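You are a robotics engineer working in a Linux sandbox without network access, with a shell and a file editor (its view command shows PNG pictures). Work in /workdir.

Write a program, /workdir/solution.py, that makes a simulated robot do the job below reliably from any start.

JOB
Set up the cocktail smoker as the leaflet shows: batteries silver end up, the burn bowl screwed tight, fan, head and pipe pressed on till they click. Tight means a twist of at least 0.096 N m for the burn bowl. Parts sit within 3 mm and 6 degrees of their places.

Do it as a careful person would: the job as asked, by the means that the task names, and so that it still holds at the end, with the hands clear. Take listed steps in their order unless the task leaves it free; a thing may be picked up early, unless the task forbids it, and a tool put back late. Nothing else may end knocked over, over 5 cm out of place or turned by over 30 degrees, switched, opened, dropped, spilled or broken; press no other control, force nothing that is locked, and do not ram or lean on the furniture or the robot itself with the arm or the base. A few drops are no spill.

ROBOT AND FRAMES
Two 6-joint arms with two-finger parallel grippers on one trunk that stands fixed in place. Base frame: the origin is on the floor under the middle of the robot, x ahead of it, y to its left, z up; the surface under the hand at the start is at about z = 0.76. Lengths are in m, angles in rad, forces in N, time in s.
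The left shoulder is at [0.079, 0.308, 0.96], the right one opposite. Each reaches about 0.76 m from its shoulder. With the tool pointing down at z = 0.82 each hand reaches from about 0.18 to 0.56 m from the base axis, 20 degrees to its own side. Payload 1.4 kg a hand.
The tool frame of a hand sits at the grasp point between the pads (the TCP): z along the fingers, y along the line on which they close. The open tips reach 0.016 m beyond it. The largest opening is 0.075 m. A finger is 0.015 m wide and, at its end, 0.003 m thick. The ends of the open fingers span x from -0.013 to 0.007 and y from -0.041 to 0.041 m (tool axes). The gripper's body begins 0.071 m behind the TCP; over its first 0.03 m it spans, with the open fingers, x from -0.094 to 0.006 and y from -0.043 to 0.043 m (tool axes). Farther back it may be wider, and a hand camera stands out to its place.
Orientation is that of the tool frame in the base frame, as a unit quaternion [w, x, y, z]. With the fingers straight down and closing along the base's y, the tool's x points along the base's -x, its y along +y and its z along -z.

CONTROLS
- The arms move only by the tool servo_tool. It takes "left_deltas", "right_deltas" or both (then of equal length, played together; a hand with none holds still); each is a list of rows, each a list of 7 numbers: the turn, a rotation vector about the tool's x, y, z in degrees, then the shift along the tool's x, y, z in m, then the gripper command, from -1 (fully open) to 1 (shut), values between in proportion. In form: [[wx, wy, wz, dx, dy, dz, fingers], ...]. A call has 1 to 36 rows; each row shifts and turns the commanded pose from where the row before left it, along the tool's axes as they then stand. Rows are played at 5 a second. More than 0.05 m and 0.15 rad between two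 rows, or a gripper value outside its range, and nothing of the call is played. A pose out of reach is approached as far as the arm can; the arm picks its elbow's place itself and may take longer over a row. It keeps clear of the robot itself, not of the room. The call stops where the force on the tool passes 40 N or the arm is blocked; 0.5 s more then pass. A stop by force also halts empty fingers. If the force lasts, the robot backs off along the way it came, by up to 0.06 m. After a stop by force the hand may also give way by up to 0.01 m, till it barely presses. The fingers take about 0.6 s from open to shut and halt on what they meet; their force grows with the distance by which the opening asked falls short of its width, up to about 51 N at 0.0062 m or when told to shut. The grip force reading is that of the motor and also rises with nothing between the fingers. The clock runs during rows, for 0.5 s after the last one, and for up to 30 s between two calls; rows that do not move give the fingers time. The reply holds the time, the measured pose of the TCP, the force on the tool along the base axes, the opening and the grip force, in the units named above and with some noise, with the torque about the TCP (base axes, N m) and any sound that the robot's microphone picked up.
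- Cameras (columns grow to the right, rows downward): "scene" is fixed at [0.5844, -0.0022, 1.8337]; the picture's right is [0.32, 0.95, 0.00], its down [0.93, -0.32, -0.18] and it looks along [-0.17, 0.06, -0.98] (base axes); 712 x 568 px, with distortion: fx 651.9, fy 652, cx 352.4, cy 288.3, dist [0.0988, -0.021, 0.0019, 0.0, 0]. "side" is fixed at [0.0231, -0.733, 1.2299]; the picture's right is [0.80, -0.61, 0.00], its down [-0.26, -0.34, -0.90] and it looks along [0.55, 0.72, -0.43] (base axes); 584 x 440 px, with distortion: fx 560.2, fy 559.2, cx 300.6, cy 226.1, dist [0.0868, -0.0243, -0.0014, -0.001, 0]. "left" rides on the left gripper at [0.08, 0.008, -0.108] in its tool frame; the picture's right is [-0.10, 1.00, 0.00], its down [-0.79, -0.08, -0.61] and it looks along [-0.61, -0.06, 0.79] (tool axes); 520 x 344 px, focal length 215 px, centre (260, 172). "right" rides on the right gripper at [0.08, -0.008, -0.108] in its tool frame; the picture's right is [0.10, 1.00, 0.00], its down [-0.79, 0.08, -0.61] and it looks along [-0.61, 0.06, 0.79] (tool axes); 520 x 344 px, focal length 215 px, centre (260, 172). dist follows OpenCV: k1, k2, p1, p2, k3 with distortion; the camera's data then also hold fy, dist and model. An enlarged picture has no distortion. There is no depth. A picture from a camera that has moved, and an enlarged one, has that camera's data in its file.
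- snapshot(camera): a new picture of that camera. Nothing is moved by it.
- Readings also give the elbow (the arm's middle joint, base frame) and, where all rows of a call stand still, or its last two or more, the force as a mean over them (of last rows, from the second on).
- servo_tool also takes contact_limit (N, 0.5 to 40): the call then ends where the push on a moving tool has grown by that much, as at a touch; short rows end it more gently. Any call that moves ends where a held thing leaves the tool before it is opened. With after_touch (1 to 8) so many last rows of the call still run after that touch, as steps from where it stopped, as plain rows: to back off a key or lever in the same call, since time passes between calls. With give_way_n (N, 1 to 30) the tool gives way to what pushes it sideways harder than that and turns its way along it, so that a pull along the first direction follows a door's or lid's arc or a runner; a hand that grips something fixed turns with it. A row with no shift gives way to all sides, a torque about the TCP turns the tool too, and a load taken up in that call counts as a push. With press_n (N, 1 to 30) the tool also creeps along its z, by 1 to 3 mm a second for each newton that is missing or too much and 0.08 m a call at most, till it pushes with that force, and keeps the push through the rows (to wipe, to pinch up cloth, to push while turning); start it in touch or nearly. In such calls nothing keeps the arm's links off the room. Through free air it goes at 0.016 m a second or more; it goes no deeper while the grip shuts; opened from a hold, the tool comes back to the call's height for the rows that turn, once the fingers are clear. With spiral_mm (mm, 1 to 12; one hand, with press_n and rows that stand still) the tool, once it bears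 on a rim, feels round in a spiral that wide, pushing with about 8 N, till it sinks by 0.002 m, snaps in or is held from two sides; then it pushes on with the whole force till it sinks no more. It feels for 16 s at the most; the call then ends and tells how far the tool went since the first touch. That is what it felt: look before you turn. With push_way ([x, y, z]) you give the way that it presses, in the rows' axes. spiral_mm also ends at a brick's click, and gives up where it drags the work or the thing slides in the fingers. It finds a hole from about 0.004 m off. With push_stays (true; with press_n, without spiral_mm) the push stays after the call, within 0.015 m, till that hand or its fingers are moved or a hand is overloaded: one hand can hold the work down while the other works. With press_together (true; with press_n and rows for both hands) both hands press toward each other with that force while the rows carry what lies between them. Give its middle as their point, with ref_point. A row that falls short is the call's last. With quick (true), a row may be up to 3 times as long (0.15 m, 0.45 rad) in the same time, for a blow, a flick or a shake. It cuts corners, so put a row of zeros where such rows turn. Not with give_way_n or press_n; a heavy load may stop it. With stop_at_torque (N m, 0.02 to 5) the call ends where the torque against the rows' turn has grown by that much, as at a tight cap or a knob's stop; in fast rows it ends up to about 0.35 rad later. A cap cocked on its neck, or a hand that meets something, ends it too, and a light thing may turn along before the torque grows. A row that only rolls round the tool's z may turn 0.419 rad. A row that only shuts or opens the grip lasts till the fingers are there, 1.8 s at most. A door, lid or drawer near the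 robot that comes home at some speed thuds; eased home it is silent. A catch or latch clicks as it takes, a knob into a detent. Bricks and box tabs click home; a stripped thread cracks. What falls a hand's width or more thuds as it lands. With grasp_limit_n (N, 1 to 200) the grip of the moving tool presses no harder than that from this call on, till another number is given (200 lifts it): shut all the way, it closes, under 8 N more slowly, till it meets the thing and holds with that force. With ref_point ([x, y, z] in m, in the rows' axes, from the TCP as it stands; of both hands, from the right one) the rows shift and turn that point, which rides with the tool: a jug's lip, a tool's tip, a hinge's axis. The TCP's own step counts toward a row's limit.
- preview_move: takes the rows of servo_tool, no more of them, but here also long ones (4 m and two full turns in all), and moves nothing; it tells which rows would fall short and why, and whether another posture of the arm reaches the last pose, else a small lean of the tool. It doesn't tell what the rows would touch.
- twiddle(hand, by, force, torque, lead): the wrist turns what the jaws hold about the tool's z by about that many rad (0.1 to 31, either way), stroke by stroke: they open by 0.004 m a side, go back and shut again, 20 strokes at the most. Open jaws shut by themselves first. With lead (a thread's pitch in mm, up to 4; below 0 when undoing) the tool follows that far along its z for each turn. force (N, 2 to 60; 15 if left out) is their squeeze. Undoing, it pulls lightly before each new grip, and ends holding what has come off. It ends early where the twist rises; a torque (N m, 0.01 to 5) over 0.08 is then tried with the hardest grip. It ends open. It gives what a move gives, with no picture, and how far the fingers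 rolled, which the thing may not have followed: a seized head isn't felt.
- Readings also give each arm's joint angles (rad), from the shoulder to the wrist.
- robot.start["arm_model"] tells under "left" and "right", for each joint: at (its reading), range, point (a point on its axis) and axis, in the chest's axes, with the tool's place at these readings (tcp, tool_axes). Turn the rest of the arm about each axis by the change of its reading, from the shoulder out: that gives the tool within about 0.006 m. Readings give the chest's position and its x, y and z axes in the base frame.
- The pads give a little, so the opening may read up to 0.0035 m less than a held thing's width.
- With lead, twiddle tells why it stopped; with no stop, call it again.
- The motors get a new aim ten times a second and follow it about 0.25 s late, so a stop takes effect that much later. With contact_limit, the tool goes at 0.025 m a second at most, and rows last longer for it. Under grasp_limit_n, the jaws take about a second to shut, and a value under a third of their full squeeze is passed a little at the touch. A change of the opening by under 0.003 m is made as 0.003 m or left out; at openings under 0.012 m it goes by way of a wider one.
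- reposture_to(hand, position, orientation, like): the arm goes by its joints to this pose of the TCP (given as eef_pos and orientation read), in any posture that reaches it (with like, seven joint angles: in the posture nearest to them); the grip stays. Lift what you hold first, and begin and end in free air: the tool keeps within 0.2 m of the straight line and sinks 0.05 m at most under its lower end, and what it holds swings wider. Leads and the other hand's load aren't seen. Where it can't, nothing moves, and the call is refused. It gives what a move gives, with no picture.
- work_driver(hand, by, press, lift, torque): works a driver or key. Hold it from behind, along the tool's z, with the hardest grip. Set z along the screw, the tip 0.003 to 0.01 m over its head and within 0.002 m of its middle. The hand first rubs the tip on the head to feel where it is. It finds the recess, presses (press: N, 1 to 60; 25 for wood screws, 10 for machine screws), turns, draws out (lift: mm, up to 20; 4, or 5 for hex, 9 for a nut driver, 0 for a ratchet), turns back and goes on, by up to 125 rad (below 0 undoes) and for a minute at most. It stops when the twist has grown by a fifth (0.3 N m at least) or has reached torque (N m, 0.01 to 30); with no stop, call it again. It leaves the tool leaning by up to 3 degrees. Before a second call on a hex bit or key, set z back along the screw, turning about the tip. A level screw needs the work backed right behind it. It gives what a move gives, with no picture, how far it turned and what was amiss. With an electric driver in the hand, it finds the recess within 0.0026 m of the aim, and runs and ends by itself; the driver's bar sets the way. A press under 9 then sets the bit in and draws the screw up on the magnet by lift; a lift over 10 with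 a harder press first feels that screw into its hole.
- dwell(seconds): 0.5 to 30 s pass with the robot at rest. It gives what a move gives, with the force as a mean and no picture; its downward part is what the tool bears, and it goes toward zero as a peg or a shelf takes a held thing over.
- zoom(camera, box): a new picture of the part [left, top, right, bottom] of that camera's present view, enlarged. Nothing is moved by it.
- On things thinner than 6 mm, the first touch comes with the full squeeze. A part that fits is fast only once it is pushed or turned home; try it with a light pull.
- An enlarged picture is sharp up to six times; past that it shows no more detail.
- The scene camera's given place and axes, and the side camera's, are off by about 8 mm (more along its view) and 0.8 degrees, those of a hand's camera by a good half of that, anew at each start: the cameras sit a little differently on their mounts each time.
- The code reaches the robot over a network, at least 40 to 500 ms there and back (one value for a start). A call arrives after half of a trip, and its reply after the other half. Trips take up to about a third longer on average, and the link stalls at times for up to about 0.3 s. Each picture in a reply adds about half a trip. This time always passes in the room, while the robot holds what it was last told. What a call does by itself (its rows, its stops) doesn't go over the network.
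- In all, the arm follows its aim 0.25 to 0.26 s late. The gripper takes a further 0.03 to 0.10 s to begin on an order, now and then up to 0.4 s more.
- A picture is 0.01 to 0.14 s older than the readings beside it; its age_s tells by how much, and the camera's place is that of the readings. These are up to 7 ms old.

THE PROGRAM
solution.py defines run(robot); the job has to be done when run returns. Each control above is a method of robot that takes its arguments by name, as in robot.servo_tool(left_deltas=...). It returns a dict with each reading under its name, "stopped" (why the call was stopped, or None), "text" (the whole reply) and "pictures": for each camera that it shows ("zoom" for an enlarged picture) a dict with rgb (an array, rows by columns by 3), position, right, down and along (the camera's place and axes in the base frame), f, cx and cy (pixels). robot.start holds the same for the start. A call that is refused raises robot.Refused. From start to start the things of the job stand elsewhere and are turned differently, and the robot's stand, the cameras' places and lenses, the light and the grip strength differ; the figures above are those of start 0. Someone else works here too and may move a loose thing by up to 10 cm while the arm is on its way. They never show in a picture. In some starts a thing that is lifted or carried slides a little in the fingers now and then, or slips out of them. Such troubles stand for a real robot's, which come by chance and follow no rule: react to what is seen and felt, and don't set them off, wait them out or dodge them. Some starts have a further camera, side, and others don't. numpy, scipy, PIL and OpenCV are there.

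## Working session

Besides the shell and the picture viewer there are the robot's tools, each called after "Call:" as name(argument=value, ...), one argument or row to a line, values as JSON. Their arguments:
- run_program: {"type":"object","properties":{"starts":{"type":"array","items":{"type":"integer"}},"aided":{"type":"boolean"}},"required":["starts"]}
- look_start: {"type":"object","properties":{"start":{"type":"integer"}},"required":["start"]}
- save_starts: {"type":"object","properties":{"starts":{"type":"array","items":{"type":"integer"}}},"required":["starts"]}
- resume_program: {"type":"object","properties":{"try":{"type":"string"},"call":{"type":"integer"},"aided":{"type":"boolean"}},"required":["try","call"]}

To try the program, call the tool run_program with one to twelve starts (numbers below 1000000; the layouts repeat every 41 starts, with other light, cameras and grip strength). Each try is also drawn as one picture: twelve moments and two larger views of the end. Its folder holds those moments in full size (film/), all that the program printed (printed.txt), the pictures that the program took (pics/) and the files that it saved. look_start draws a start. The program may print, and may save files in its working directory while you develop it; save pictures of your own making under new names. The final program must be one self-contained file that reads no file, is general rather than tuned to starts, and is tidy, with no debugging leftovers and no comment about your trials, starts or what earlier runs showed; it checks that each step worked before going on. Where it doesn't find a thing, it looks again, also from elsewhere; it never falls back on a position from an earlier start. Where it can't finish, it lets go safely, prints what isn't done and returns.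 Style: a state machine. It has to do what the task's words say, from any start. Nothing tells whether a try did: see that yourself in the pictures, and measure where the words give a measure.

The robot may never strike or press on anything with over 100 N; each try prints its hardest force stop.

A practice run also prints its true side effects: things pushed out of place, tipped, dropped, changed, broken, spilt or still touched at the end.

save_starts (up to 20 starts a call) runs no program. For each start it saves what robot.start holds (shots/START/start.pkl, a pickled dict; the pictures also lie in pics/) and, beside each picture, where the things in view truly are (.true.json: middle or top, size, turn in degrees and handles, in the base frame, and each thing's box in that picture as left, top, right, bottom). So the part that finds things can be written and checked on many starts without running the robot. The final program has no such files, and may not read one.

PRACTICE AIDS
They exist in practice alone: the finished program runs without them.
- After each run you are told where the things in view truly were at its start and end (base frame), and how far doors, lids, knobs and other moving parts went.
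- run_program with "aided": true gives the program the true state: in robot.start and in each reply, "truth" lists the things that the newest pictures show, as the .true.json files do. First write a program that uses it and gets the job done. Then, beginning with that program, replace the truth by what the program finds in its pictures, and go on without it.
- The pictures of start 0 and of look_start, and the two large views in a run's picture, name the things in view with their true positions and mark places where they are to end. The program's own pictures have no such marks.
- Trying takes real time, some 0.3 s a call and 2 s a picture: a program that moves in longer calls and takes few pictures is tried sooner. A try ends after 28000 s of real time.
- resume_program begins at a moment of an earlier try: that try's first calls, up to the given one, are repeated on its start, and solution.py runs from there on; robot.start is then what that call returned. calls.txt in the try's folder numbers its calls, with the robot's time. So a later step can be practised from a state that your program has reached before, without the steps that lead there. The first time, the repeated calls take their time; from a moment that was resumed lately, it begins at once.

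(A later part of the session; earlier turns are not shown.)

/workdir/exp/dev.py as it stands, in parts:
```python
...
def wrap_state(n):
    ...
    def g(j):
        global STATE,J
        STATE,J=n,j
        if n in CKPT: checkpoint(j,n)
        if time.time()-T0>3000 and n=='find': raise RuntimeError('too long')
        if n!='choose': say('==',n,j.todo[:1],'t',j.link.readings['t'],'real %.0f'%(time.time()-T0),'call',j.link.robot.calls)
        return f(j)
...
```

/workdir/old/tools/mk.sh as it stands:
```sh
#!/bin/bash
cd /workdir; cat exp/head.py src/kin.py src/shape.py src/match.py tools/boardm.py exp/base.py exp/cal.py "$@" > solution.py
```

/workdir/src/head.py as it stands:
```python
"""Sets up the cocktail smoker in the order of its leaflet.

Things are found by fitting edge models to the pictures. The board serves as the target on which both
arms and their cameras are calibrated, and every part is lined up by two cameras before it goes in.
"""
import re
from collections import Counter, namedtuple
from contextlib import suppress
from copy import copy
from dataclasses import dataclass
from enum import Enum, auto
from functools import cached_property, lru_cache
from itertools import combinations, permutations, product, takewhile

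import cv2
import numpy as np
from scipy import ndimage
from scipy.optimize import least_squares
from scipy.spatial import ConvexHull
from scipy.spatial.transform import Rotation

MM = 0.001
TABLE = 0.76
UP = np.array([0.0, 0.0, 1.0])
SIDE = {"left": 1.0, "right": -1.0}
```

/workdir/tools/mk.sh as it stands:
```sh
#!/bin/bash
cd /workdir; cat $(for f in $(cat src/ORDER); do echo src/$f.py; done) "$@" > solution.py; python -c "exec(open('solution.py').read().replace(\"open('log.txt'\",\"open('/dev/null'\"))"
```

```bash
cd /workdir && cat src/sight.py src/plan.py
```

```text
# ---------------------------------------------------------------- seeing

Search = namedtuple("Search", "span step grain least")
SEARCHES = {"rack": Search(360, 8, 4, 0.55), "first battery": Search(1, 1, 1.2, 0.55),
            "second battery": Search(1, 1, 1.2, 0.55), "pellet": Search(1, 1, 1.2, 0.6), "stand": Search(360, 8, 4, 0.5),
            "pipe": Search(360, 5, 2, 0.55), "head": Search(360, 12, 3, 0.55), "fan": Search(36, 12, 1.5, 0.6),
            "bowl": Search(1, 1, 1.5, 0.55), "mould": Search(1, 1, 2, 0.6), "ice": Search(1, 1, 1.5, 0.55),
            "dome": Search(1, 1, 3, 0.53), "glass": Search(1, 1, 2, 0.42)}
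TURNS = {"fan": (-9, 0, 9, 18), "head": (-8, -4, 0, 4, 8), "pipe": (-6, -3, 0, 3, 6), "stand": (-6, -3, 0, 3, 6)}
LOOKOUTS = ((0.33, 0.3, 1.05, 0.4), (0.33, 0.14, 1.02, 0.2), (0.44, 0.36, 1.0, 0.5), (0.27, 0.32, 1.0, 0.1))
BOARD_VIEWS = ((10, 0, 0.16, 0.17), (25, 30, 0.12, 0.15), (20, -40, 0.12, 0.16), (30, 0, 0.08, 0.14),
               (0, 0, 0.22, 0.14), (5, 25, 0.2, 0.2), (35, -20, 0.1, 0.19))


def upright(T):
    return T[2, 2] > 0.7


def on_ground(T, height):
    return pose(rz(yaw_of(T)), [*T[:2, 3], height])


class Sight:
    """Takes pictures, finds the things in them, and calibrates the arms."""

    def __init__(self, link, room):
        self.link, self.room = link, room
        self.scene, self.landmark = Eye(link, "scene"), SHAPES["board"]
        self.sightings, self.fingers, self.boards = [], {}, {}

    def overview(self, eye, count):
        """A camera's whole view, put together from count by count enlarged parts."""
        boxes = [np.r_[np.maximum(eye.frame * at / count - 4, 0), np.minimum(eye.frame * (at + 1) / count + 4, eye.frame)]
                 for at in corners(range(count), range(count))]
        return View(mosaic([eye.picture(box) for box in boxes]), eye.camera)

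    def look(self, eye, points=None, margin=0.0):
        """A view from a camera, enlarged on the points if there are any."""
        box = None
        if points is not None:
            c = apply(inv(eye.camera), points)
            depth = np.maximum(c[:, 2:], 0.03)
            pixels, pad = eye.centre + eye.f * c[:, :2] / depth, eye.f * margin / depth.min()
            low, high = np.clip([pixels.min(0) - pad, pixels.max(0) + pad], 0, eye.frame)
            half = eye.frame / 2 * np.clip(((high - low) / eye.frame).max(), 1 / 6, 1)
            middle = np.clip((low + high) / 2, half, eye.frame - half)
            box = np.r_[middle - half, middle + half]
        view = View(eye.picture(box), eye.camera)
        view.blockers = list(self.room.bodies().values())
        return view

    def prospect(self, arm, T, *hands):
        """The view, without a picture, that a hand would have at the tool pose T, past these other hands."""
        view = View({"rgb": np.zeros((*arm.frame[::-1], 0)), "f": arm.f, "cx": arm.centre[0], "cy": arm.centre[1]},
                    T @ arm.mount)
        view.blockers = [*self.room.standing().values(), *hands]
        return view

    def overviews(self, first):
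        """Views of the table, one after another: from the scene camera, then from the hands, first one first."""
        arms = sorted(self.room.arms.values(), key=lambda arm: arm is not first)
        for arm in arms:
            self.room.park(arm)
        yield self.overview(self.scene, 3)
        for lookout, arm in product(LOOKOUTS, arms):
            if not arm.load:
                arm.opening = OPEN
                self.room.hover(arm, *lookout)
                yield self.overview(arm, 3)

    def spot(self, view, shape, search, shunned):
        """Best fit of a shape that stands on the table or on a plate, clear of the other things and the shunned places."""
        reach = np.clip((view.eye[2] - TABLE) * (0.09 if search.span > 1 else 0.055), 0.03, 0.1)
        spots = corners(np.arange(0.26 + reach, 0.82, 2 * reach), np.arange(-0.55 + reach, 0.58, 2 * reach), [TABLE])
        spots = spots[view.inside(view.project(spots), -0.1 * view.size.max())]
        poses = [pose(rz(a), p) for a in np.radians(np.arange(0, search.span, search.step)) for p in spots]
        view.blockers = others = list(self.room.bodies().values())

        def grounded(T):
            T = moved(T, (view.eye - T[:3, 3]) * (self.room.ground(T[:3, 3]) - TABLE) / (view.eye[2] - TABLE))
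            free = (all(np.linalg.norm(T[:2, 3] - place[:2]) > max(0.7 * shape.box[1, 0], 0.02) for place in shunned)
                    and self.room.clearance(apply(T, shape.points), others) > -0.015
                    and self.room.clearance(apply(T, [shape.middle]), others) > 0)
            return T if free and view.share(shape, T) > 0.4 else None

        found = sweep(view, shape, poses, 1.45 * reach, search.grain * MM, best=8, grounded=grounded)
        fits = [refine([view], shape, T, spread((0.3, 0.3, 6), (6, 6, 2)), 0.006, rounds=4) for T in found]
        return best_fit([fit._replace(support=fit.support - 0.3 * (1 - view.share(shape, fit.pose)) ** 2) for fit in fits])

    def register(self, view):
        """Puts a view's camera right by the board, and places the board if it is missing. Tells whether it is seen."""
        places, search = self.room.places, Search(360, 6, 5, 0.55)
        known = places.pop("board", None)
        B = self.spot(view, self.landmark, search, []).pose
        starts = [moved(B, (view.eye - B[:3, 3]) * part) for part in np.linspace(-0.045, 0.045, 7)]
        fit = best_fit([refine([view], self.landmark, T, spread(1, 15), 0.004, rounds=4) for T in starts])
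        if fit.support > search.least:
            known = on_ground(fit.pose, TABLE) if known is None else known
            view.camera = known @ inv(fit.pose) @ view.camera
        if known is not None:
            places["board"] = known
        return fit.support > search.least

    def survey(self, view, layouts, shunned, margin):
        """Places the things of whichever layout fits a view from above best, if by more than the margin so far.

        Gives the margin by which their best fit has passed.
        """
        name, places = next(iter(layouts[0])), self.room.places
        found = {member: places.pop(member) for member in layouts[0] if member in places}
        view = view.matte() if name == "pipe" else view
        for layout in layouts:
            search = SEARCHES[name]
            if abs(layout[name][2, 2]) < 0.7 and search.span < 360:
                search = search._replace(span=360, step=12)
            fit = self.spot(view, Shape.joined([(SHAPES[member], at) for member, at in layout.items()]), search, shunned)
            if fit.support - search.least > margin:
                T = on_ground(fit.pose, self.room.ground(fit.pose[:3, 3]))
                found, margin = {member: T @ at for member, at in layout.items()}, fit.support - search.least
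        places.update(found)
        return margin

    def vantage(self, arm, target, tilt, swing, back, up):
        """Tool pose that lies back from and above the target, or None if the arm can't be there."""
        heading = bearing(arm.hand, target) + np.radians(swing) * np.array([0.6, 1])
        T = pose(tool_axes(heading[1], np.radians(tilt)), target + up * UP - back * rz(heading[0])[:, 0])
        free = arm.slack(ik(arm.hand, T)) > 0.12 and self.room.gauge(arm, OPEN)(T) > 0.035
        return T if free else None

    def post(self, arm, worker, tools, staying):
        """The tool pose from which a hand best sees the board and the load of the working hand at its tool poses.

        Poses near the present one are worth so much more as staying says. None if there is no room anywhere.
        """
        shape, hand = SHAPES[worker.load], hand_shape(round(OPEN))
        target = apply(np.mean(tools, 0) @ worker.hold, shape.middle)
        across = unit(target - (tools[-1] @ worker.mount)[:3, 3])

        def worth(T):
            views = [self.prospect(arm, T, (hand, T), (hand_shape(round(worker.width)), tool)) for tool in tools]
            seen = sum(view.share(shape, tool @ worker.hold) for view, tool in zip(views, tools))
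            ray = target - views[0].eye
            return (seen + views[-1].share(self.landmark, self.room.places["board"])
                    + np.linalg.norm(np.cross(across, unit(ray))) - 2 * np.linalg.norm(ray)
                    + staying * (gap(arm.tool, T)[0] < 0.001 + 0.05 * (staying < 0)))

        specs = product((25, 45), -SIDE[arm.hand] * np.array([-15, 0, 15, 30, 45]), (0.19, 0.24, 0.29), (0.07, 0.13))
        posts = [T for T in (arm.tool, *(self.vantage(arm, target, *spec) for spec in specs)) if T is not None
                 and self.room.clearance(apply(T, hand_skin(round(OPEN))), [(hand, tool) for tool in tools]) > 0.025]
        return max(posts, key=worth, default=None)

    def fit_board(self, arm, reach):
        """Fit of the board, within reach of its known place, as this hand's camera sees it."""
        shape, B = self.landmark, self.room.places["board"]
        views = [self.look(arm)]
        rolls = np.radians(np.arange(-9, 10, 3)) if reach > 0.02 else [0.0]
        axis = unit(B[:3, 3] - views[0].eye)
        found = sweep(views[0], shape, [turned(B, rot(axis * a), B[:3, 3]) for a in rolls], reach, 2 * MM)
        B = best_fit([refine(views, shape, T, spread(4, 10), 0.008, rounds=4) for T in found] or
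                     [Fit(B, None, 0, 0, 0)]).pose
        for xs, height in (((45, 120), 85), ((-115, -10), 25)):
            views.append(self.look(arm, apply(B, corners(xs, (-35, 35), (15, height)) * MM), 0.005))
        return refine(views, shape, B, spread(4, 10), 0.004)

    def locate(self, views, name, guesses, reach, slack, rests=False):
        """Fit of a thing that is within reach of one of the guessed poses, the first by preference.

        It may lean off that pose by about slack degrees. If it rests on something, it is about as high as guessed.
        A single view is searched at several depths.
        """
        shape, cov, fits = SHAPES[name], spread((slack, slack, 5), 4), []
        for T in guesses:
            middle, poses = apply(T, shape.middle), [T @ pose(rz(a)) for a in np.radians(TURNS.get(name, [0]))]
            if rests and not upright(T):
                poses += [turned(T, rz(a), middle) for a in (-0.12, -0.06, 0.06, 0.12)]
            rays = [way * unit(views[0].eye - middle) for way in (1, -1) if len(views) == 1]
            poses += [moved(S, 0.8 * reach * ray * [1, 1, not rests]) for S, ray in product(poses, rays)]
            starts = [S for view in views
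                      for S in sweep(view, shape, poses, reach, 0.8 * MM, 2 + len(rays), copy if rests else None)]
            fit = best_fit([refine(views, shape, S, cov, 0.002, rounds=4) for S in (T, *starts)])
            starts = [moved(fit.pose, 0.005 * ray) for ray in rays]
            fits.append(best_fit([fit] + [refine(views, shape, S, cov, 0.002, rounds=4) for S in starts]))
        return best_fit(fits) if best_fit(fits).support > fits[0].support + 0.04 else fits[0]

    def board_for(self, arm):
        """Where this hand's camera has the board, or None if it sees too little of it."""
        known = self.boards.get(arm)
        if known is None or max(gap(known[0], arm.camera)) > 0.0005:
            fits = (self.fit_board(arm, reach) for reach in (0.012, 0.11))
            sound = (fit.pose for fit in fits if fit.support > 0.5 and np.sqrt(np.diag(fit.cov)[3:]).max() < MM)
            self.boards[arm] = arm.camera, next(sound, None)
        return self.boards[arm][1]

    def views_of(self, name, T, reach):
        """Close views of a thing near the pose T on the board, each camera put right by what it sees of the board."""
        views = []
        for arm in self.room.arms.values():
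            if self.board_for(arm) is not None:
                change = self.room.places["board"] @ inv(self.board_for(arm))
                views.append(self.look(arm, apply(inv(change) @ T, SHAPES[name].points), reach))
                views[-1].camera = change @ arm.camera
        return views

    def fit_fingers(self, arm, views):
        """Finds the camera's mount from views of the fingers, taken at the present opening."""
        shape, prior = finger_shape(arm.width), inv(arm.given_mount)
        for view in views:
            view.camera, view.blockers = np.eye(4), []
        cov = np.linalg.inv(adjoint(prior)) @ spread(0.6, 4) @ np.linalg.inv(adjoint(prior)).T
        starts = [moved(prior, np.array(by) * MM) for by in product((-5, 0, 5), repeat=3)]
        fit = best_fit([refine(views, shape, T, cov, 0.003, prior, 4) for T in starts])
        if fit.support > 0.45:
            self.fingers[arm.hand] = fit.pose, fit.cov + spread(0.1, 0.2)
        else:
            self.fingers[arm.hand] = prior, cov
        return fit

    def calibrate(self, arm):
        """Views the board from several sides to find the arm's joint offsets. Tells whether enough views fitted."""
        finger_views, count = [], 0
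        arm.opening = 44.0
        for spec in BOARD_VIEWS:
            T = self.vantage(arm, apply(self.room.places["board"], [-0.03 * SIDE[arm.hand], 0, 0.03]), *spec)
            if count == 5 or T is None:
                continue
            self.room.travel(arm, T, 0.04)
            fit = self.fit_board(arm, 0.07 if count == 0 else 0.035 if count == 1 else 0.015)
            finger_views.append(self.look(arm, apply(arm.tool, corners((-25, 7), (-32, 32), (-25, 16)) * MM)))
            if fit.support > 0.6:
                count += 1
                self.sightings.append((arm, arm.joints - arm.offsets, inv(fit.pose) @ arm.camera))
                self.solve()
        self.fit_fingers(arm, finger_views)
        self.solve()
        return count >= 3

    def calibrate_scene(self):
        view = self.look(self.scene, apply(self.room.places["board"], self.landmark.points), 0.06)
        self.register(view)
        self.scene.mount = view.camera

    def solve(self):
        """Joint offsets, camera mounts and board pose that explain all sightings of the board."""
        arms = list(self.room.arms.values())
        board = self.room.places["board"]
        priors = [self.fingers.get(arm.hand, (inv(arm.given_mount), spread(0.6, 4))) for arm in arms]
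        weights = [np.linalg.cholesky(np.linalg.inv(cov)).T for _, cov in priors]

        def unpack(x):
            mounts = [inv(tool @ twist(m)) for (tool, _), m in zip(priors, x[15:].reshape(2, 6))]
            return board @ pose(rz(x[0]), [x[1], x[2], 0]), x[3:15].reshape(2, 6), mounts

        def misses(x):
            B, offsets, mounts = unpack(x)
            out = [x[:3] / [0.015, 0.015, 0.015], x[3:15] / 0.08, weights[0] @ x[15:21], weights[1] @ x[21:]]
            for arm, q, camera in self.sightings:
                k = arms.index(arm)
                miss = untwist(inv(fk(arm.hand, q + offsets[k]) @ mounts[k]) @ B @ camera)
                out += [np.degrees(miss[:3]) / 0.2, miss[3:] / (0.7 * MM)]
            return np.concatenate(out)

        B, offsets, mounts = unpack(least_squares(misses, np.zeros(27), loss="soft_l1", f_scale=2, x_scale=0.01).x)
        for arm, offset, mount in zip(arms, offsets, mounts):
            arm.offsets, arm.mount = offset, mount
        change = B @ inv(board)
        self.room.places.update({name: change @ T for name, T in self.room.places.items()})


# ---------------------------------------------------------------- grips

@dataclass(frozen=True)
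class Part:
    """How a part is held and where it goes; lengths in millimetres, forces in newtons."""
    base: str           # what it goes on
    seat: tuple         # where its foot is let go, in the axes of the base
    sink: float         # how far it goes down once it has met the base
    width: float        # between the pads
    tips: float         # height of the fingertips over its foot
    push: float = 0     # the most that it is pressed with while it is held
    slant: float = 0    # how much of that push goes along its x as well, so that it doesn't tip
    crown: tuple = ()   # where the fingertips can press on it
    clicks: bool = False
    keyed: bool = False
    axis: float = 0     # where it is gripped along its x
    spare: float = 0    # how far from its foot it is picked up if it has tumbled
    squeeze: float = 35
    over: float = 22    # how high over the entry it is carried in
    fall: float = 0     # how far it sinks once it is let go
    play: float = 2.5   # how far aside it may end


PARTS = {
    "first battery": Part("board", (CELL_X, CELL_Y, 43.7), 32.7, 14.2, 36, 28, crown=(0, 0, 50), spare=14),
    "second battery": Part("board", (CELL_X, -CELL_Y, 43.7), 32.7, 14.2, 36, 28, crown=(0, 0, 50), spare=14),
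    "fan": Part("board", (MOTOR_X, 0, 82), 9.5, 32, 2, 28, crown=(0, 0, 13.8), clicks=True, spare=6, squeeze=45),
    "head": Part("board", (UNIT_X, 0, UNIT_TOP), 6, 18, 31.5, 24, crown=(-2, 0, LID), clicks=True, keyed=True,
                 axis=SOCKET_X, squeeze=60),
    "bowl": Part("head", (STUD_X, 0, LID), 8.8, 26.9, 12, spare=17),
    "pellet": Part("bowl", (0, 0, 12), 14, 15.1, 18, 4, crown=(0, 0, 29.7), spare=9, squeeze=20),
    "glass": Part("board", (RING_X, 0, DECK), 6.5, 57, 42, spare=42, squeeze=20),
    "ice": Part("glass", (0, 0, 48.5), 0, 40, 11, squeeze=15, over=28, fall=38, play=8),
    "dome": Part("board", (RING_X, 0, DECK), 6.5, 24, 113.5, squeeze=45, over=75),
    "pipe": Part("head", (SOCKET_X - LEG_X, 0, LID), 15.5, 9.9, 0, 32, 0.37, (41, 0, BAR_Z + 5), clicks=True, keyed=True,
                 squeeze=60),
}
Plan = namedtuple("Plan", "cost arm pick put taker meeting grip", defaults=(np.inf, *[None] * 6))
HEADINGS = np.radians(np.arange(0, 360, 10))


def side_grip(point, heading, tilt):
    """Tool pose with a pad on each side of the upright through a point, the fingertips reaching down to it."""
    R = tool_axes(heading, tilt)
    return pose(R, point + (8 * np.cos(tilt) + 8.5 * np.sin(tilt)) * MM * UP - R @ PAD)


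def bar_grip(along, lean, heading, tilt):
    """Tool pose, in the pipe's axes, across its bar: tilted along it and leaning about it.

    The pads have to keep off the bends, or their squeeze rolls the pipe into line with the fingers.
    """
    return pose(rx(lean) @ tool_axes(heading, tilt), np.array([along, 0, BAR_Z]) * MM) @ shift(8, 0, -5)


def fitting_grips(name):
    """Rows of grips, in the part's axes, that can put it in place, and what each row costs.

    The grips of one row differ only by a turn of a round part about its axis.
    """
    part = PARTS[name]
    if name == "pipe":
        specs = corners((-27, 0, 27), np.radians(np.arange(-100, 101, 10)), (0, np.pi), np.radians(np.arange(-30, 46, 15)))
        costs = 4 * np.abs(specs[:, 1]) + 6 * np.abs(specs[:, 3]) + (27 - specs[:, 0]) / 6
        return np.array([[bar_grip(*spec)] for spec in specs]), costs
    tilts, point = np.radians(np.arange(0, 66, 5)), np.array([part.axis, 0, part.tips]) * MM
    grips = np.array([[side_grip(point, heading, tilt) for heading in HEADINGS] for tilt in tilts])
    return (grips.reshape(-1, 1, 4, 4), np.repeat(5 * tilts, len(HEADINGS))) if part.keyed else (grips, 5 * tilts)


def rescue_grips(name, P):
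    """Grips, in the part's axes, that take it up from the tumbled pose P, and what each costs."""
    spots, specs = [((0, 0, PARTS[name].spare), P[:3, 2])], []
    if name == "pipe":
        spots = [((x, 0, BAR_Z), P[:3, 0]) for x in (-27, 0, 27)] + [((x, 0, 46), P[:3, 2]) for x in (LEG_X, -LEG_X)]
    for spot, axis in spots:
        point = apply(P, np.array(spot) * MM)
        point[2] = max(point[2] - 0.009, apply(P, SHAPES[name].points)[:, 2].min() + MM)
        headings = HEADINGS if abs(axis[2]) > 0.7 else np.arctan2(axis[1], axis[0]) + np.array([0, np.pi])
        specs += product([point], headings, np.radians(np.arange(-20, 51, 5)))
    return inv(P) @ np.array([side_grip(*spec) for spec in specs]), np.array([3 * abs(spec[2]) for spec in specs])


def backed(T, by):
    """The tool pose drawn back upward, the pads staying in their planes."""
    return moved(T, by * unit(UP - T[2, 1] * T[:3, 1]))


def strain(arm, tools, lift=0.0, gauge=None):
    """How ill each of the tool poses suits the arm, given that it has to come down to them from lift above."""
    q = ik(arm.hand, tools)
    slack, above = arm.slack(q), arm.slack(ik(arm.hand, moved(tools, lift * UP)))
    cost = 12 * np.maximum(0.5 - slack, 0) + 12 * np.maximum(0.3 - above, 0)
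    cost += 0.3 * q[..., 5] ** 2 + 2 * (q[..., 4] - np.pi / 2) ** 2
    cost[np.minimum(slack, above) < 0.08] = np.inf
    if gauge:
        room = np.array([min(gauge(backed(T, by)) for by in (0, 0.015)) for T in tools[cost < np.inf]])
        cramped = np.maximum(0.008 - room, 0) / 0.003 + (room < 0.001) * (15 - room / MM)
        cost[cost < np.inf] += np.where(room > -0.01, cramped, np.inf)
    return cost


class Planner:
    """Chooses the arms and the grips that take a part from where it is to its goal."""

    def __init__(self, room, name, goal, failed):
        self.room, self.name, self.part, self.failed = room, name, PARTS[name], failed
        self.place, (self.grips, self.costs) = room.bodies()[name][1], fitting_grips(name)
        self.puts = {}
        for arm in room.arms.values():
            gauge = room.gauge(arm, self.part.width + 5, [*SIDE, name, *["glass"] * (name == "ice")])
            costs = strain(arm, goal @ self.grips, (self.part.sink + self.part.over) * MM, gauge)
            if name == "pipe":
                rolled = [turned(goal, rot(goal[:3, 0] * a), apply(goal, BAR_Z * MM * UP)) for a in (-0.12, 0.12)]
                costs = (costs + np.minimum(np.max([strain(arm, P @ self.grips, 0.02) for P in rolled], 0), 20)) / 2
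                costs[self.grips[..., 0, 3] < 0.014] = np.inf
            self.puts[arm] = self.costs + costs.min(1), goal @ self.grips[range(len(costs)), costs.argmin(1)]

    def picking(self, arm, grips):
        """What it costs to pick the part up by each grip; those like one that has failed cost more."""
        tools = self.place @ grips
        costs = strain(arm, tools, 0.05, self.room.gauge(arm, min(self.part.width + 14, OPEN), SIDE))
        for T in self.failed:
            costs += 3 * (np.abs((tools - T) * [1, 1, 1, 10]).max((-2, -1)) < 0.3)
        return costs

    def direct(self, arm):
        picks, (puts, tools) = self.picking(arm, self.grips), self.puts[arm]
        row = (picks.min(1) + puts).argmin()
        return Plan(picks[row].min() + puts[row], arm, self.place @ self.grips[row, picks[row].argmin()], tools[row])

    def lifts(self, arm):
        """The grips by which this arm might pick the part up without having to put it in place, and their costs."""
        grips, costs = (self.grips[:, 0], self.costs / 8) if upright(self.place) else rescue_grips(self.name, self.place)
        return grips, costs + self.picking(arm, grips)

    def shifted(self, arm):
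        """The part is only picked up, to be put down where it can be gripped better."""
        grips, costs = self.lifts(arm)
        return Plan(costs.min() + 40, arm, self.place @ grips[costs.argmin()])

    def apart(self, *grips):
        """How far two hands are from each other while they hold the part by these grips."""
        width = round(self.part.width + 14)
        return min(self.room.clearance(apply(one, hand_skin(width)), [(hand_shape(width), other)])
                   for one, other in permutations(grips))

    def relayed(self, giver, taker, puts, tools):
        """One hand picks the part up and passes it to the other, which turns it farther than one wrist can."""
        firsts, picks = ([inv(giver.hold)], np.zeros(1)) if giver.load else self.lifts(giver)
        chosen = [k for k in picks.argsort()[:60] if picks[k] < picks.min() + 15]
        rows = [(row, G) for row in puts.argsort() if puts[row] < puts.min() + 20 for G in self.grips[row, ::3]][:60]
        if not chosen or not rows:
            return Plan()
        turns = np.radians(corners(range(0, 360, 15), range(0, 121, 30), range(0, 360, 30)))
        middle = pose(p=-SHAPES[self.name].middle)
        meetings = np.array([pose(rz(a) @ ry(b) @ rz(c), [0.33, 0, 0.96]) @ middle for a, b, c in turns])
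        gives = np.array([picks[k] + strain(giver, meetings @ firsts[k]) + turns[:, 1] for k in chosen])
        takes = np.array([puts[row] + strain(taker, meetings @ G, 0.02) for row, G in rows])
        totals = np.array([(give + takes).min(1) for give in gives])
        best = Plan()
        for a, b in zip(*np.unravel_index(totals.argsort(None), totals.shape)):
            if totals[a, b] >= best.cost:
                break
            first, (row, second) = firsts[chosen[a]], rows[b]
            room = self.apart(first, second)
            cost = totals[a, b] + max(0.02 - room, 0) / 0.003
            if room > 0.004 and cost < best.cost:
                best = Plan(cost, giver, self.place @ first, tools[row], taker, meetings[(gives[a] + takes[b]).argmin()], second)
        return best

    def swapped(self, giver, taker):
        """The free hand takes the part from the other: to put it in place, or else to hand it back in a better grip."""
        held, wanted = inv(giver.hold), self.grips[self.puts[giver][0].argmin(), 0]
        free = [self.apart(G, held) > 0.01 and self.apart(G, wanted) > 0.01 for G in self.grips[:, 0]]
        choices = self.puts[taker], (np.where(free, 15 + self.costs / 8, np.inf), [None] * len(free))
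        return min((self.relayed(giver, taker, *choice) for choice in choices), key=lambda plan: plan.cost)

    def best(self):
        arms = self.room.arms.values()
        plans = [self.direct(arm) for arm in arms] if upright(self.place) or self.name == "glass" else []
        if not upright(self.place) or self.name == "pipe":
            plans += [self.relayed(giver, taker, *self.puts[taker]) for giver, taker in permutations(arms)]
            plans += [self.shifted(arm) for arm in arms]
        return min(plans, key=lambda plan: plan.cost)
```

```bash
cd /workdir && sed -i "s/time.time()-T0>3000/time.time()-T0>5000/" exp/dev.py && tools/mk.sh exp/dev.py && wc -l solution.py
```

```text
2329 solution.py
```

Call:
run_program(
  starts=[13,17,18,19],
)

```text
start 13: the program ran to its end; ended at 1350 s after 1013 calls; force stops 0; side effects: none; picture: runs/035_start13/film.png
truly, at the start (base frame, m): battery middle [0.506, -0.144, 0.799], turned -81.0 degrees; battery middle [0.515, -0.195, 0.799], turned -81.0 degrees; oak pellet middle [0.523, -0.246, 0.789], turned -81.0 degrees; rocks glass middle [0.384, 0.263, 0.792], turned -126.0 degrees; ice ball middle [0.424, 0.427, 0.783], turned -93.0 degrees; smoke dome middle [0.597, 0.393, 0.825], turned -63.0 degrees; fan wheel middle [0.4, -0.117, 0.767], turned -56.0 degrees; smoker head middle [0.428, -0.226, 0.782], turned -97.0 degrees; burn bowl middle [0.412, -0.31, 0.773], turned -98.0 degrees; smoke pipe middle [0.646, -0.247, 0.815], turned 88.0 degrees; parts holder middle [0.515, -0.195, 0.774], turned -81.0 degrees; smoker board middle [0.524, 0.068, 0.806], turned -89.0 degrees; parts holder middle [0.646, -0.247, 0.791], turned -92.0 degrees; leaflet middle [0.7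, 0.069, 0.905], turned -89.0 degrees
truly, at the end (base frame, m): battery middle [0.535, 0.004, 0.829], turned -46.0 degrees; battery middle [0.515, 0.004, 0.829], turned -73.0 degrees; oak pellet middle [0.526, -0.033, 0.891], turned -59.0 degrees; rocks glass middle [0.524, 0.13, 0.812], turned -148.0 degrees; ice ball middle [0.524, 0.128, 0.81], turned -124.0 degrees; smoke dome middle [0.523, 0.13, 0.845], turned -84.0 degrees; fan wheel middle [0.526, -0.027, 0.849], turned -72.0 degrees; smoker head middle [0.526, -0.015, 0.857], turned -89.0 degrees; burn bowl middle [0.526, -0.033, 0.877], turned 120.0 degrees; smoke pipe middle [0.426, -0.343, 0.765], turned 103.0 degrees; saucer middle [0.217, -0.785, 0.93], turned -179.0 degrees; ice mould middle [0.424, 0.427, 0.765], turned -93.0 degrees
Not done: pipe

start 17: the program ran to its end; ended at 883 s after 522 calls; force stops 0; side effects: none; picture: runs/035_start17/film.png
truly, at the start (base frame, m): battery middle [0.53, -0.182, 0.799], turned -68.0 degrees; battery middle [0.549, -0.231, 0.799], turned -68.0 degrees; oak pellet middle [0.569, -0.279, 0.789], turned -68.0 degrees; rocks glass middle [0.474, 0.214, 0.792], turned -92.0 degrees; ice ball middle [0.423, 0.319, 0.783], turned -89.0 degrees; smoke dome middle [0.608, 0.31, 0.825], turned -86.0 degrees; fan wheel middle [0.374, -0.101, 0.767], turned -122.0 degrees; smoker head middle [0.423, -0.252, 0.782], turned -89.0 degrees; burn bowl middle [0.389, -0.378, 0.773], turned -82.0 degrees; smoke pipe middle [0.655, -0.318, 0.815], turned 90.0 degrees; parts holder middle [0.549, -0.231, 0.774], turned -68.0 degrees; smoker board middle [0.548, 0.024, 0.806], turned -91.0 degrees; ice mould middle [0.423, 0.319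, 0.765], turned -89.0 degrees; parts holder middle [0.655, -0.319, 0.791], turned -90.0 degrees
truly, at the end (base frame, m): battery middle [0.557, -0.039, 0.829], turned -55.0 degrees; battery middle [0.537, -0.039, 0.829], turned -70.0 degrees; oak pellet middle [0.567, -0.277, 0.789], turned -68.0 degrees; rocks glass middle [0.474, 0.214, 0.792], turned -92.0 degrees; ice ball middle [0.423, 0.319, 0.783], turned -89.0 degrees; smoke dome middle [0.608, 0.31, 0.825], turned -86.0 degrees; fan wheel middle [0.546, -0.07, 0.849], turned -146.0 degrees; smoker head middle [0.546, -0.058, 0.857], turned -92.0 degrees; burn bowl middle [0.545, -0.076, 0.877], turned 136.0 degrees; smoke pipe middle [0.655, -0.318, 0.815], turned 90.0 degrees; ice mould middle [0.423, 0.319, 0.765], turned -89.0 degrees; saucer middle [0.212, -0.818, 0.93], turned 179.0 degrees; shot glass middle [0.027, -0.823, 0.95], turned 179.0 degrees
Not done: bowl, pellet, glass, ice, dome, pipe

start 18: the program ran to its end; ended at 867 s after 777 calls; force stops 0; side effects: sm bowl on the floor; picture: runs/035_start18/film.png
truly, at the start (base frame, m): battery middle [0.528, -0.202, 0.799], turned -91.0 degrees; battery middle [0.527, -0.254, 0.799], turned -91.0 degrees; oak pellet middle [0.526, -0.306, 0.789], turned -91.0 degrees; rocks glass middle [0.425, 0.272, 0.792], turned -69.0 degrees; ice ball middle [0.538, 0.237, 0.783], turned -54.0 degrees; smoke dome middle [0.584, 0.362, 0.825], turned -83.0 degrees; fan wheel middle [0.451, -0.134, 0.767], turned -103.0 degrees; smoker head middle [0.438, -0.286, 0.782], turned -120.0 degrees; burn bowl middle [0.352, -0.275, 0.773], turned -99.0 degrees; smoke pipe middle [0.627, -0.298, 0.815], turned 80.0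 degrees; parts holder middle [0.527, -0.254, 0.774], turned -91.0 degrees; smoker board middle [0.521, 0.042, 0.806], turned -89.0 degrees; parts holder middle [0.627, -0.298, 0.791], turned -100.0 degrees; ice mould middle [0.538, 0.237, 0.765], turned -54.0 degrees; leaflet middle [0.699, 0.048, 0.905], turned -88.0 degrees
truly, at the end (base frame, m): battery middle [0.532, -0.02, 0.829], turned -49.0 degrees; battery middle [0.511, -0.021, 0.829], turned -71.0 degrees; oak pellet middle [0.525, -0.306, 0.789], turned -91.0 degrees; rocks glass middle [0.425, 0.272, 0.792], turned -69.0 degrees; ice ball middle [0.538, 0.237, 0.783], turned -54.0 degrees; smoke dome middle [0.584, 0.362, 0.825], turned -83.0 degrees; fan wheel middle [0.522, -0.052, 0.849], turned -107.0 degrees; smoker head middle [0.522, -0.039, 0.858], turned -89.0 degrees; burn bowl middle [0.586, -0.216, 0.013], turned 107.0 degrees; smoke pipe middle [0.627, -0.298, 0.815], turned 80.0 degrees; saucer middle [0.225, -0.814, 0.93], turned -179.0 degrees; shot glass middle [0.04, -0.828, 0.95], turned -179.0 degrees
Not done: bowl, pellet, glass, ice, dome, pipe

start 19: the program ran to its end; ended at 1182 s after 681 calls; force stops 0; side effects: none; picture: runs/035_start19/film.png
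truly, at the start (base frame, m): battery middle [0.489, -0.209, 0.799], turned -73.0 degrees; battery middle [0.504, -0.259, 0.799], turned -73.0 degrees; oak pellet middle [0.519, -0.309, 0.789], turned -73.0 degrees; rocks glass middle [0.451, 0.246, 0.792], turned -103.0 degrees; ice ball middle [0.518, 0.334, 0.783], turned -118.0 degrees; smoke dome middle [0.673, 0.28, 0.825], turned -91.0 degrees; fan wheel middle [0.359, -0.171, 0.767], turned -83.0 degrees; smoker head middle [0.379, -0.321, 0.782], turned -101.0 degrees; burn bowl middle [0.325, -0.262, 0.773], turned -92.0 degrees; smoke pipe middle [0.63, -0.367, 0.815], turned 73.0 degrees; parts holder middle [0.504, -0.259, 0.774], turned -73.0 degrees; smoker board middle [0.52, -0.014, 0.806], turned -97.0 degrees; parts holder middle [0.63, -0.368, 0.791], turned -107.0 degrees; leaflet middle [0.68, -0.047, 0.905], turned -98.0 degrees; ice mould middle [0.518, 0.334, 0.765], turned -118.0 degrees
truly, at the end (base frame, m): battery middle [0.523, -0.077, 0.829], turned -56.0 degrees; battery middle [0.503, -0.075, 0.829], turned -77.0 degrees; oak pellet middle [0.51, -0.113, 0.89], turned -46.0 degrees; rocks glass middle [0.527, 0.048, 0.812], turned -131.0 degrees; ice ball middle [0.529, 0.047, 0.81], turned -155.0 degrees; smoke dome middle [0.527, 0.048, 0.845], turned -118.0 degrees; fan wheel middle [0.51, -0.107, 0.849], turned -38.0 degrees; smoker head middle [0.511, -0.095, 0.857], turned -96.0 degrees; burn bowl middle [0.51, -0.113, 0.876], turned 66.0 degrees; smoke pipe middle [0.521, -0.012, 0.905], turned -96.0 degrees; saucer middle [0.11, -0.822, 0.93], turned 173.0 degrees
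The smoker is set up.
```

```bash
cd /workdir && ls runs | tail -6 && python tools/sum.py 035_start13 035_start17 035_start18 035_start19
```

```text
034_start18
034_start19
035_start13
035_start17
035_start18
035_start19
# 035_start13
  'first battery' t0 FIND@0 calibrate FIND@64 a@83 (right 4.7 (7 30) (38 30))  0.85 0.87 g c align x5 0.85/2(0.2 -0.3 40.4) i p r check 0.76/2(0.2 0.0 -0.4)
  'second battery' t215 a@157 (right 5.2 (7 30) (18 30))  0.88 0.89 g c align x3 0.81/2(0.1 -0.1 38.9) i p r check 0.81/2(0.6 -0.3 -0.6)
  'fan' t281 a@210 (right 3.9 (34 25) (18 25))  0.92 0.86 g c align x2 0.68/2(0.7 0.2 11.8) i p !['heard: snap'] r check 0.82/2(-0.1 -0.2 -1.1)
  'head' t345 a@258 (right 4.5 (21 30) (28 30))  0.87 0.87 0.81 g c align x3 0.72/2(0.7 -0.1 11.8) i 0.65/2(0.2 0.4 3.9) p !['heard: snap'] r check 0.72/2(0.2 0.1 -1.1)
  'bowl' t422 a@323 (right 2.9 (-10 30) (28 30))  0.91 0.84 g c align x4 0.65/2(0.2 0.0 14.6) i thread 0.74/2(0.4 0.9 2.9) sssssssss T T T r check 0.69/2(0.2 0.0 -0.3)
  'pellet' t637 a@428 (right 4.2 (7 30) (28 30))  0.90 0.91 g c align x3 0.85/2(-0.2 0.5 22.1) i p r check 0.78/2(-0.1 -0.4 0.2)
  'glass' t706 a@481 (left 2.2 (-0 20) (-22 20))  0.87 0.86 g c align x3 0.70/2(-0.4 -0.6 13.2) i r check 0.69/2(-0.3 -0.3 -0.4)
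  'ice' t764 a@528 (left 2.6 (10 20) (-21 20))  0.90 0.91 g c align x2 0.79/2(0.3 -0.7 6.3) i r check 0.78/2(1.3 -0.7 -39.2)
  'dome' t812 a@567 (left 3.3 (-0 35) (-21 35))  0.88 0.84 g c align x3 0.72/2(-0.5 -0.5 13.6) i r check 0.75/2(-1.3 -0.8 0.0)
  'pipe' t866 a@613 (right 13.5 (24 33) (-1 40)) (relay ([19.   -3.21 81.83]) (16 67)) 0.83 0.85 0.84 g hand_over !['left hand out of reach, approached as far as the arm can:  BACK_OFF@629 FIND@631 hand_over !['left hand out of reach, approached as far as the arm can:  BACK_OFF@644 PUT_DOWN@646 a@652 (left 11.5 (-30 40) (-1 50)) (relay ([35.   -3.83 81.21]) (75 69)) 0.84 0.84 0.73 g hand_over 0.88 0.83 c align MOVED[-1.1 -0.8 0.9|-0.1 -5.4 -1.3] x2 0.67/2(0.6 0.4 24.9) i 0.67/2(-1.2 2.2 14.3) align x2 0.68/2(-0.2 0.5 24.6) i 0.69/2(-1.8 2.1 14.2) align x3 0.68/2(-0.4 -0.5 22.3) i 0.68/2(-2.4 0.9 14.2) align x2 0.68/2(-0.1 0.7 23.4) i 0.71/2(-1.5 2.6 14.2) align x3 0.68/2(-1.8 -0.4 23.1) i 0.69/2(-2.6 0.9 14.3) align x3 0.68/2(0.2 -0.8 23.9) i 0.70/2(-1.9 0.8 14.0) align x3 0.67/2(0.2 0.5 20.9) i 0.70/2(-2.7 2.0 14.6) align x2 0.67/2(0.2 -0.6 24.6) i 0.69/2(-2.7 1.1 14.3) align x3 0.69/2(0.9 0.9 22.6) i 0.71/2(-0.8 2.8 14.5) align x3 0.67/2(-0.6 0.2 21.8) i 0.70/2(-2.0 2.8 14.6) align x3 0.66/2(0.4 -1.0 22.3) i 0.63/2(-2.0 0.9 14.2) align x2 0.68/2(0.6 1.6 25.4) i 0.67/2(-1.2 3.2 14.7) GIVE_UP@1005 PUT_DOWN@1005 FINISH@1012 B:
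# 035_start17
  'first battery' t0 FIND@0 calibrate FIND@64 a@83 (right 4.7 (22 30) (39 30))  0.86 0.85 g c align x2 0.84/2(-0.3 0.0 38.8) i 0.85/2(0.5 -0.4 28.6) p r check 0.83/2(0.5 -0.4 -0.4)
  'second battery' t196 a@141 (right 5.2 (22 30) (18 30))  0.83 0.84 g unsettled c align x3 0.85/2(0.2 -0.3 40.2) i p r check 0.79/2(0.6 -0.0 -0.3)
  'fan' t270 a@195 (right 3.8 (42 25) (19 25))  0.87 0.82 g c align x3 0.65/2(0.7 -0.3 14.5) i p !['heard: snap'] r check 0.74/2(-0.1 -0.1 -1.2)
  'head' t370 a@256 (right 4.5 (22 30) (18 30))  0.89 0.89 0.89 g c align x3 0.63/2(-0.6 0.1 11.7) i p !['heard: snap'] r check 0.76/2(0.1 0.3 -0.5)
  'bowl' t473 a@319 (right 2.9 (-10 30) (28 30))  0.92 0.88 g c align x4 0.74/2(0.2 0.8 16.0) i thread 0.68/2(-0.0 0.5 3.4) s RECENTRE@375 ssssssss T T T RECENTRE@423 s T RECENTRE@435 s T T RECENTRE@451 s T RECENTRE@463 s T T RECENTRE@479 s T RECENTRE@491 s T T RECENTRE@507 s GIVE_UP@518 FINISH@518 B:
# 035_start18
  'first battery' t0 FIND@0 calibrate B:left/0.07/0.56 FIND@69 a@98 (right 4.7 (-1 30) (42 30))  0.77 0.84 g c align x3 0.74/2(-0.7 0.5 40.8) i p r check 0.76/2(-0.3 0.1 -0.3)
  'second battery' t204 a@154 (right 5.2 (-1 30) (22 30))  0.85 0.85 g c align x3 0.85/2(-0.3 -0.4 38.9) i p r check 0.70/2(1.0 -0.5 -0.6)
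  'fan' t266 a@205 (right 3.8 (26 25) (22 25))  0.87 0.80 g c align x3 0.69/2(0.5 0.7 16.0) i p !['heard: snap'] r check 0.79/2(-0.1 -0.1 -1.1)
  'head' t331 a@257 (right 4.5 (1 30) (32 30))  0.77 0.77 0.77 g c align x2 0.64/2(-0.0 0.1 13.1) i 0.62/2(0.1 0.4 4.1) p !['heard: snap'] r check 0.70/2(0.3 0.1 -0.1)
  'bowl' t390 a@310 (right 2.9 (-10 30) (31 30))  0.87 0.84 g c LOST@320 !['heard: thud, thud'] FIND@321 a@362   LOST@362 FIND@362 a@403   LOST@403 FIND@403 a@464 (left 12.7 (-48 15) (31 25)) (relay ([ 0.    5.19 29.25]) (43 50)) 0.27 0.28 LOST@467 FIND@467 a@528 (left 15.8 (-50 15) (31 25)) (relay ([ 0.    5.19 29.25]) (43 50)) 0.33 0.27 LOST@531 FIND@531 a@602   LOST@602 FIND@602 a@653   LOST@653 FIND@653 a@704   LOST@704 FIND@704 a@775   LOST@775 GIVE_UP@775 FINISH@775 B:
# 035_start19
  'first battery' t0 FIND@0 calibrate FIND@64 a@93 (right 3.8 (17 20) (33 20))  0.87 0.85 g c align x2 0.83/2(0.1 0.2 38.4) i p r check 0.84/2(-0.1 -0.1 -0.3)
  'second battery' t224 a@139 (right 4.8 (17 25) (13 25))  0.84 0.79 g c align x3 0.79/2(0.0 -0.1 39.4) i p r check 0.79/2(0.4 0.5 -0.5)
  'fan' t296 a@189 (right 2.8 (9 15) (53 15))  0.88 0.86 g c align x2 0.70/2(-0.4 0.2 17.1) i p !['heard: snap'] r check 0.66/2(-0.7 0.4 -1.1)
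  'head' t378 a@237 (right 3.6 (9 20) (13 20))  0.87 0.86 0.91 g c align x3 0.71/2(-0.6 0.1 12.9) i 0.64/2(0.3 -0.2 4.4) align x3 0.68/2(0.4 -0.4 11.0) i p !['heard: snap'] r check 0.76/2(0.5 -0.1 -0.7)
  'bowl' t499 a@323 (right 1.9 (30 15) (23 15))  0.92 0.81 g c align x2 0.68/2(0.6 -0.2 15.6) i thread 0.80/2(-0.2 0.1 3.4) sssssssss T T T r check 0.56/2(0.0 0.1 -0.1)
  'pellet' t724 a@418 (right 3.3 (-3 20) (23 20))  0.85 0.88 g c align x2 0.78/2(0.0 0.3 23.6) i p r check 0.93/2(-0.6 0.7 0.2)
  'glass' t787 a@460 (left 2.7 (0 25) (-27 25))  0.90 0.89 g c align x3 0.69/2(-0.4 0.2 13.5) i r check 0.73/2(-0.3 -0.5 -0.3)
  'ice' t872 a@513 (left 3.1 (10 25) (-27 25))  0.89 0.91 g c align x2 0.88/2(0.2 0.7 8.1) i r check 0.71/2(0.8 1.8 -38.9)
  'dome' t932 a@552 (left 4.2 (0 45) (-27 45))  0.85 0.82 g c align x3 0.69/2(0.0 -0.1 13.5) i r check 0.74/2(-2.7 0.9 -0.1)
  'pipe' t1015 a@605 (right 14.1 (-17 60) (-6 50)) (relay ([19.   -3.83 81.21]) (-53 77)) 0.83 0.80 0.87 g hand_over 0.77 0.74 c align MOVED[-2.4 1.5 2.5|-2.7 -8.9 1.5] x3 0.72/2(-0.6 0.6 24.0) i p !['heard: snap'] r check 0.74/2(-0.6 -0.2 -1.7)
   t1166 FINISH@679 B:
```

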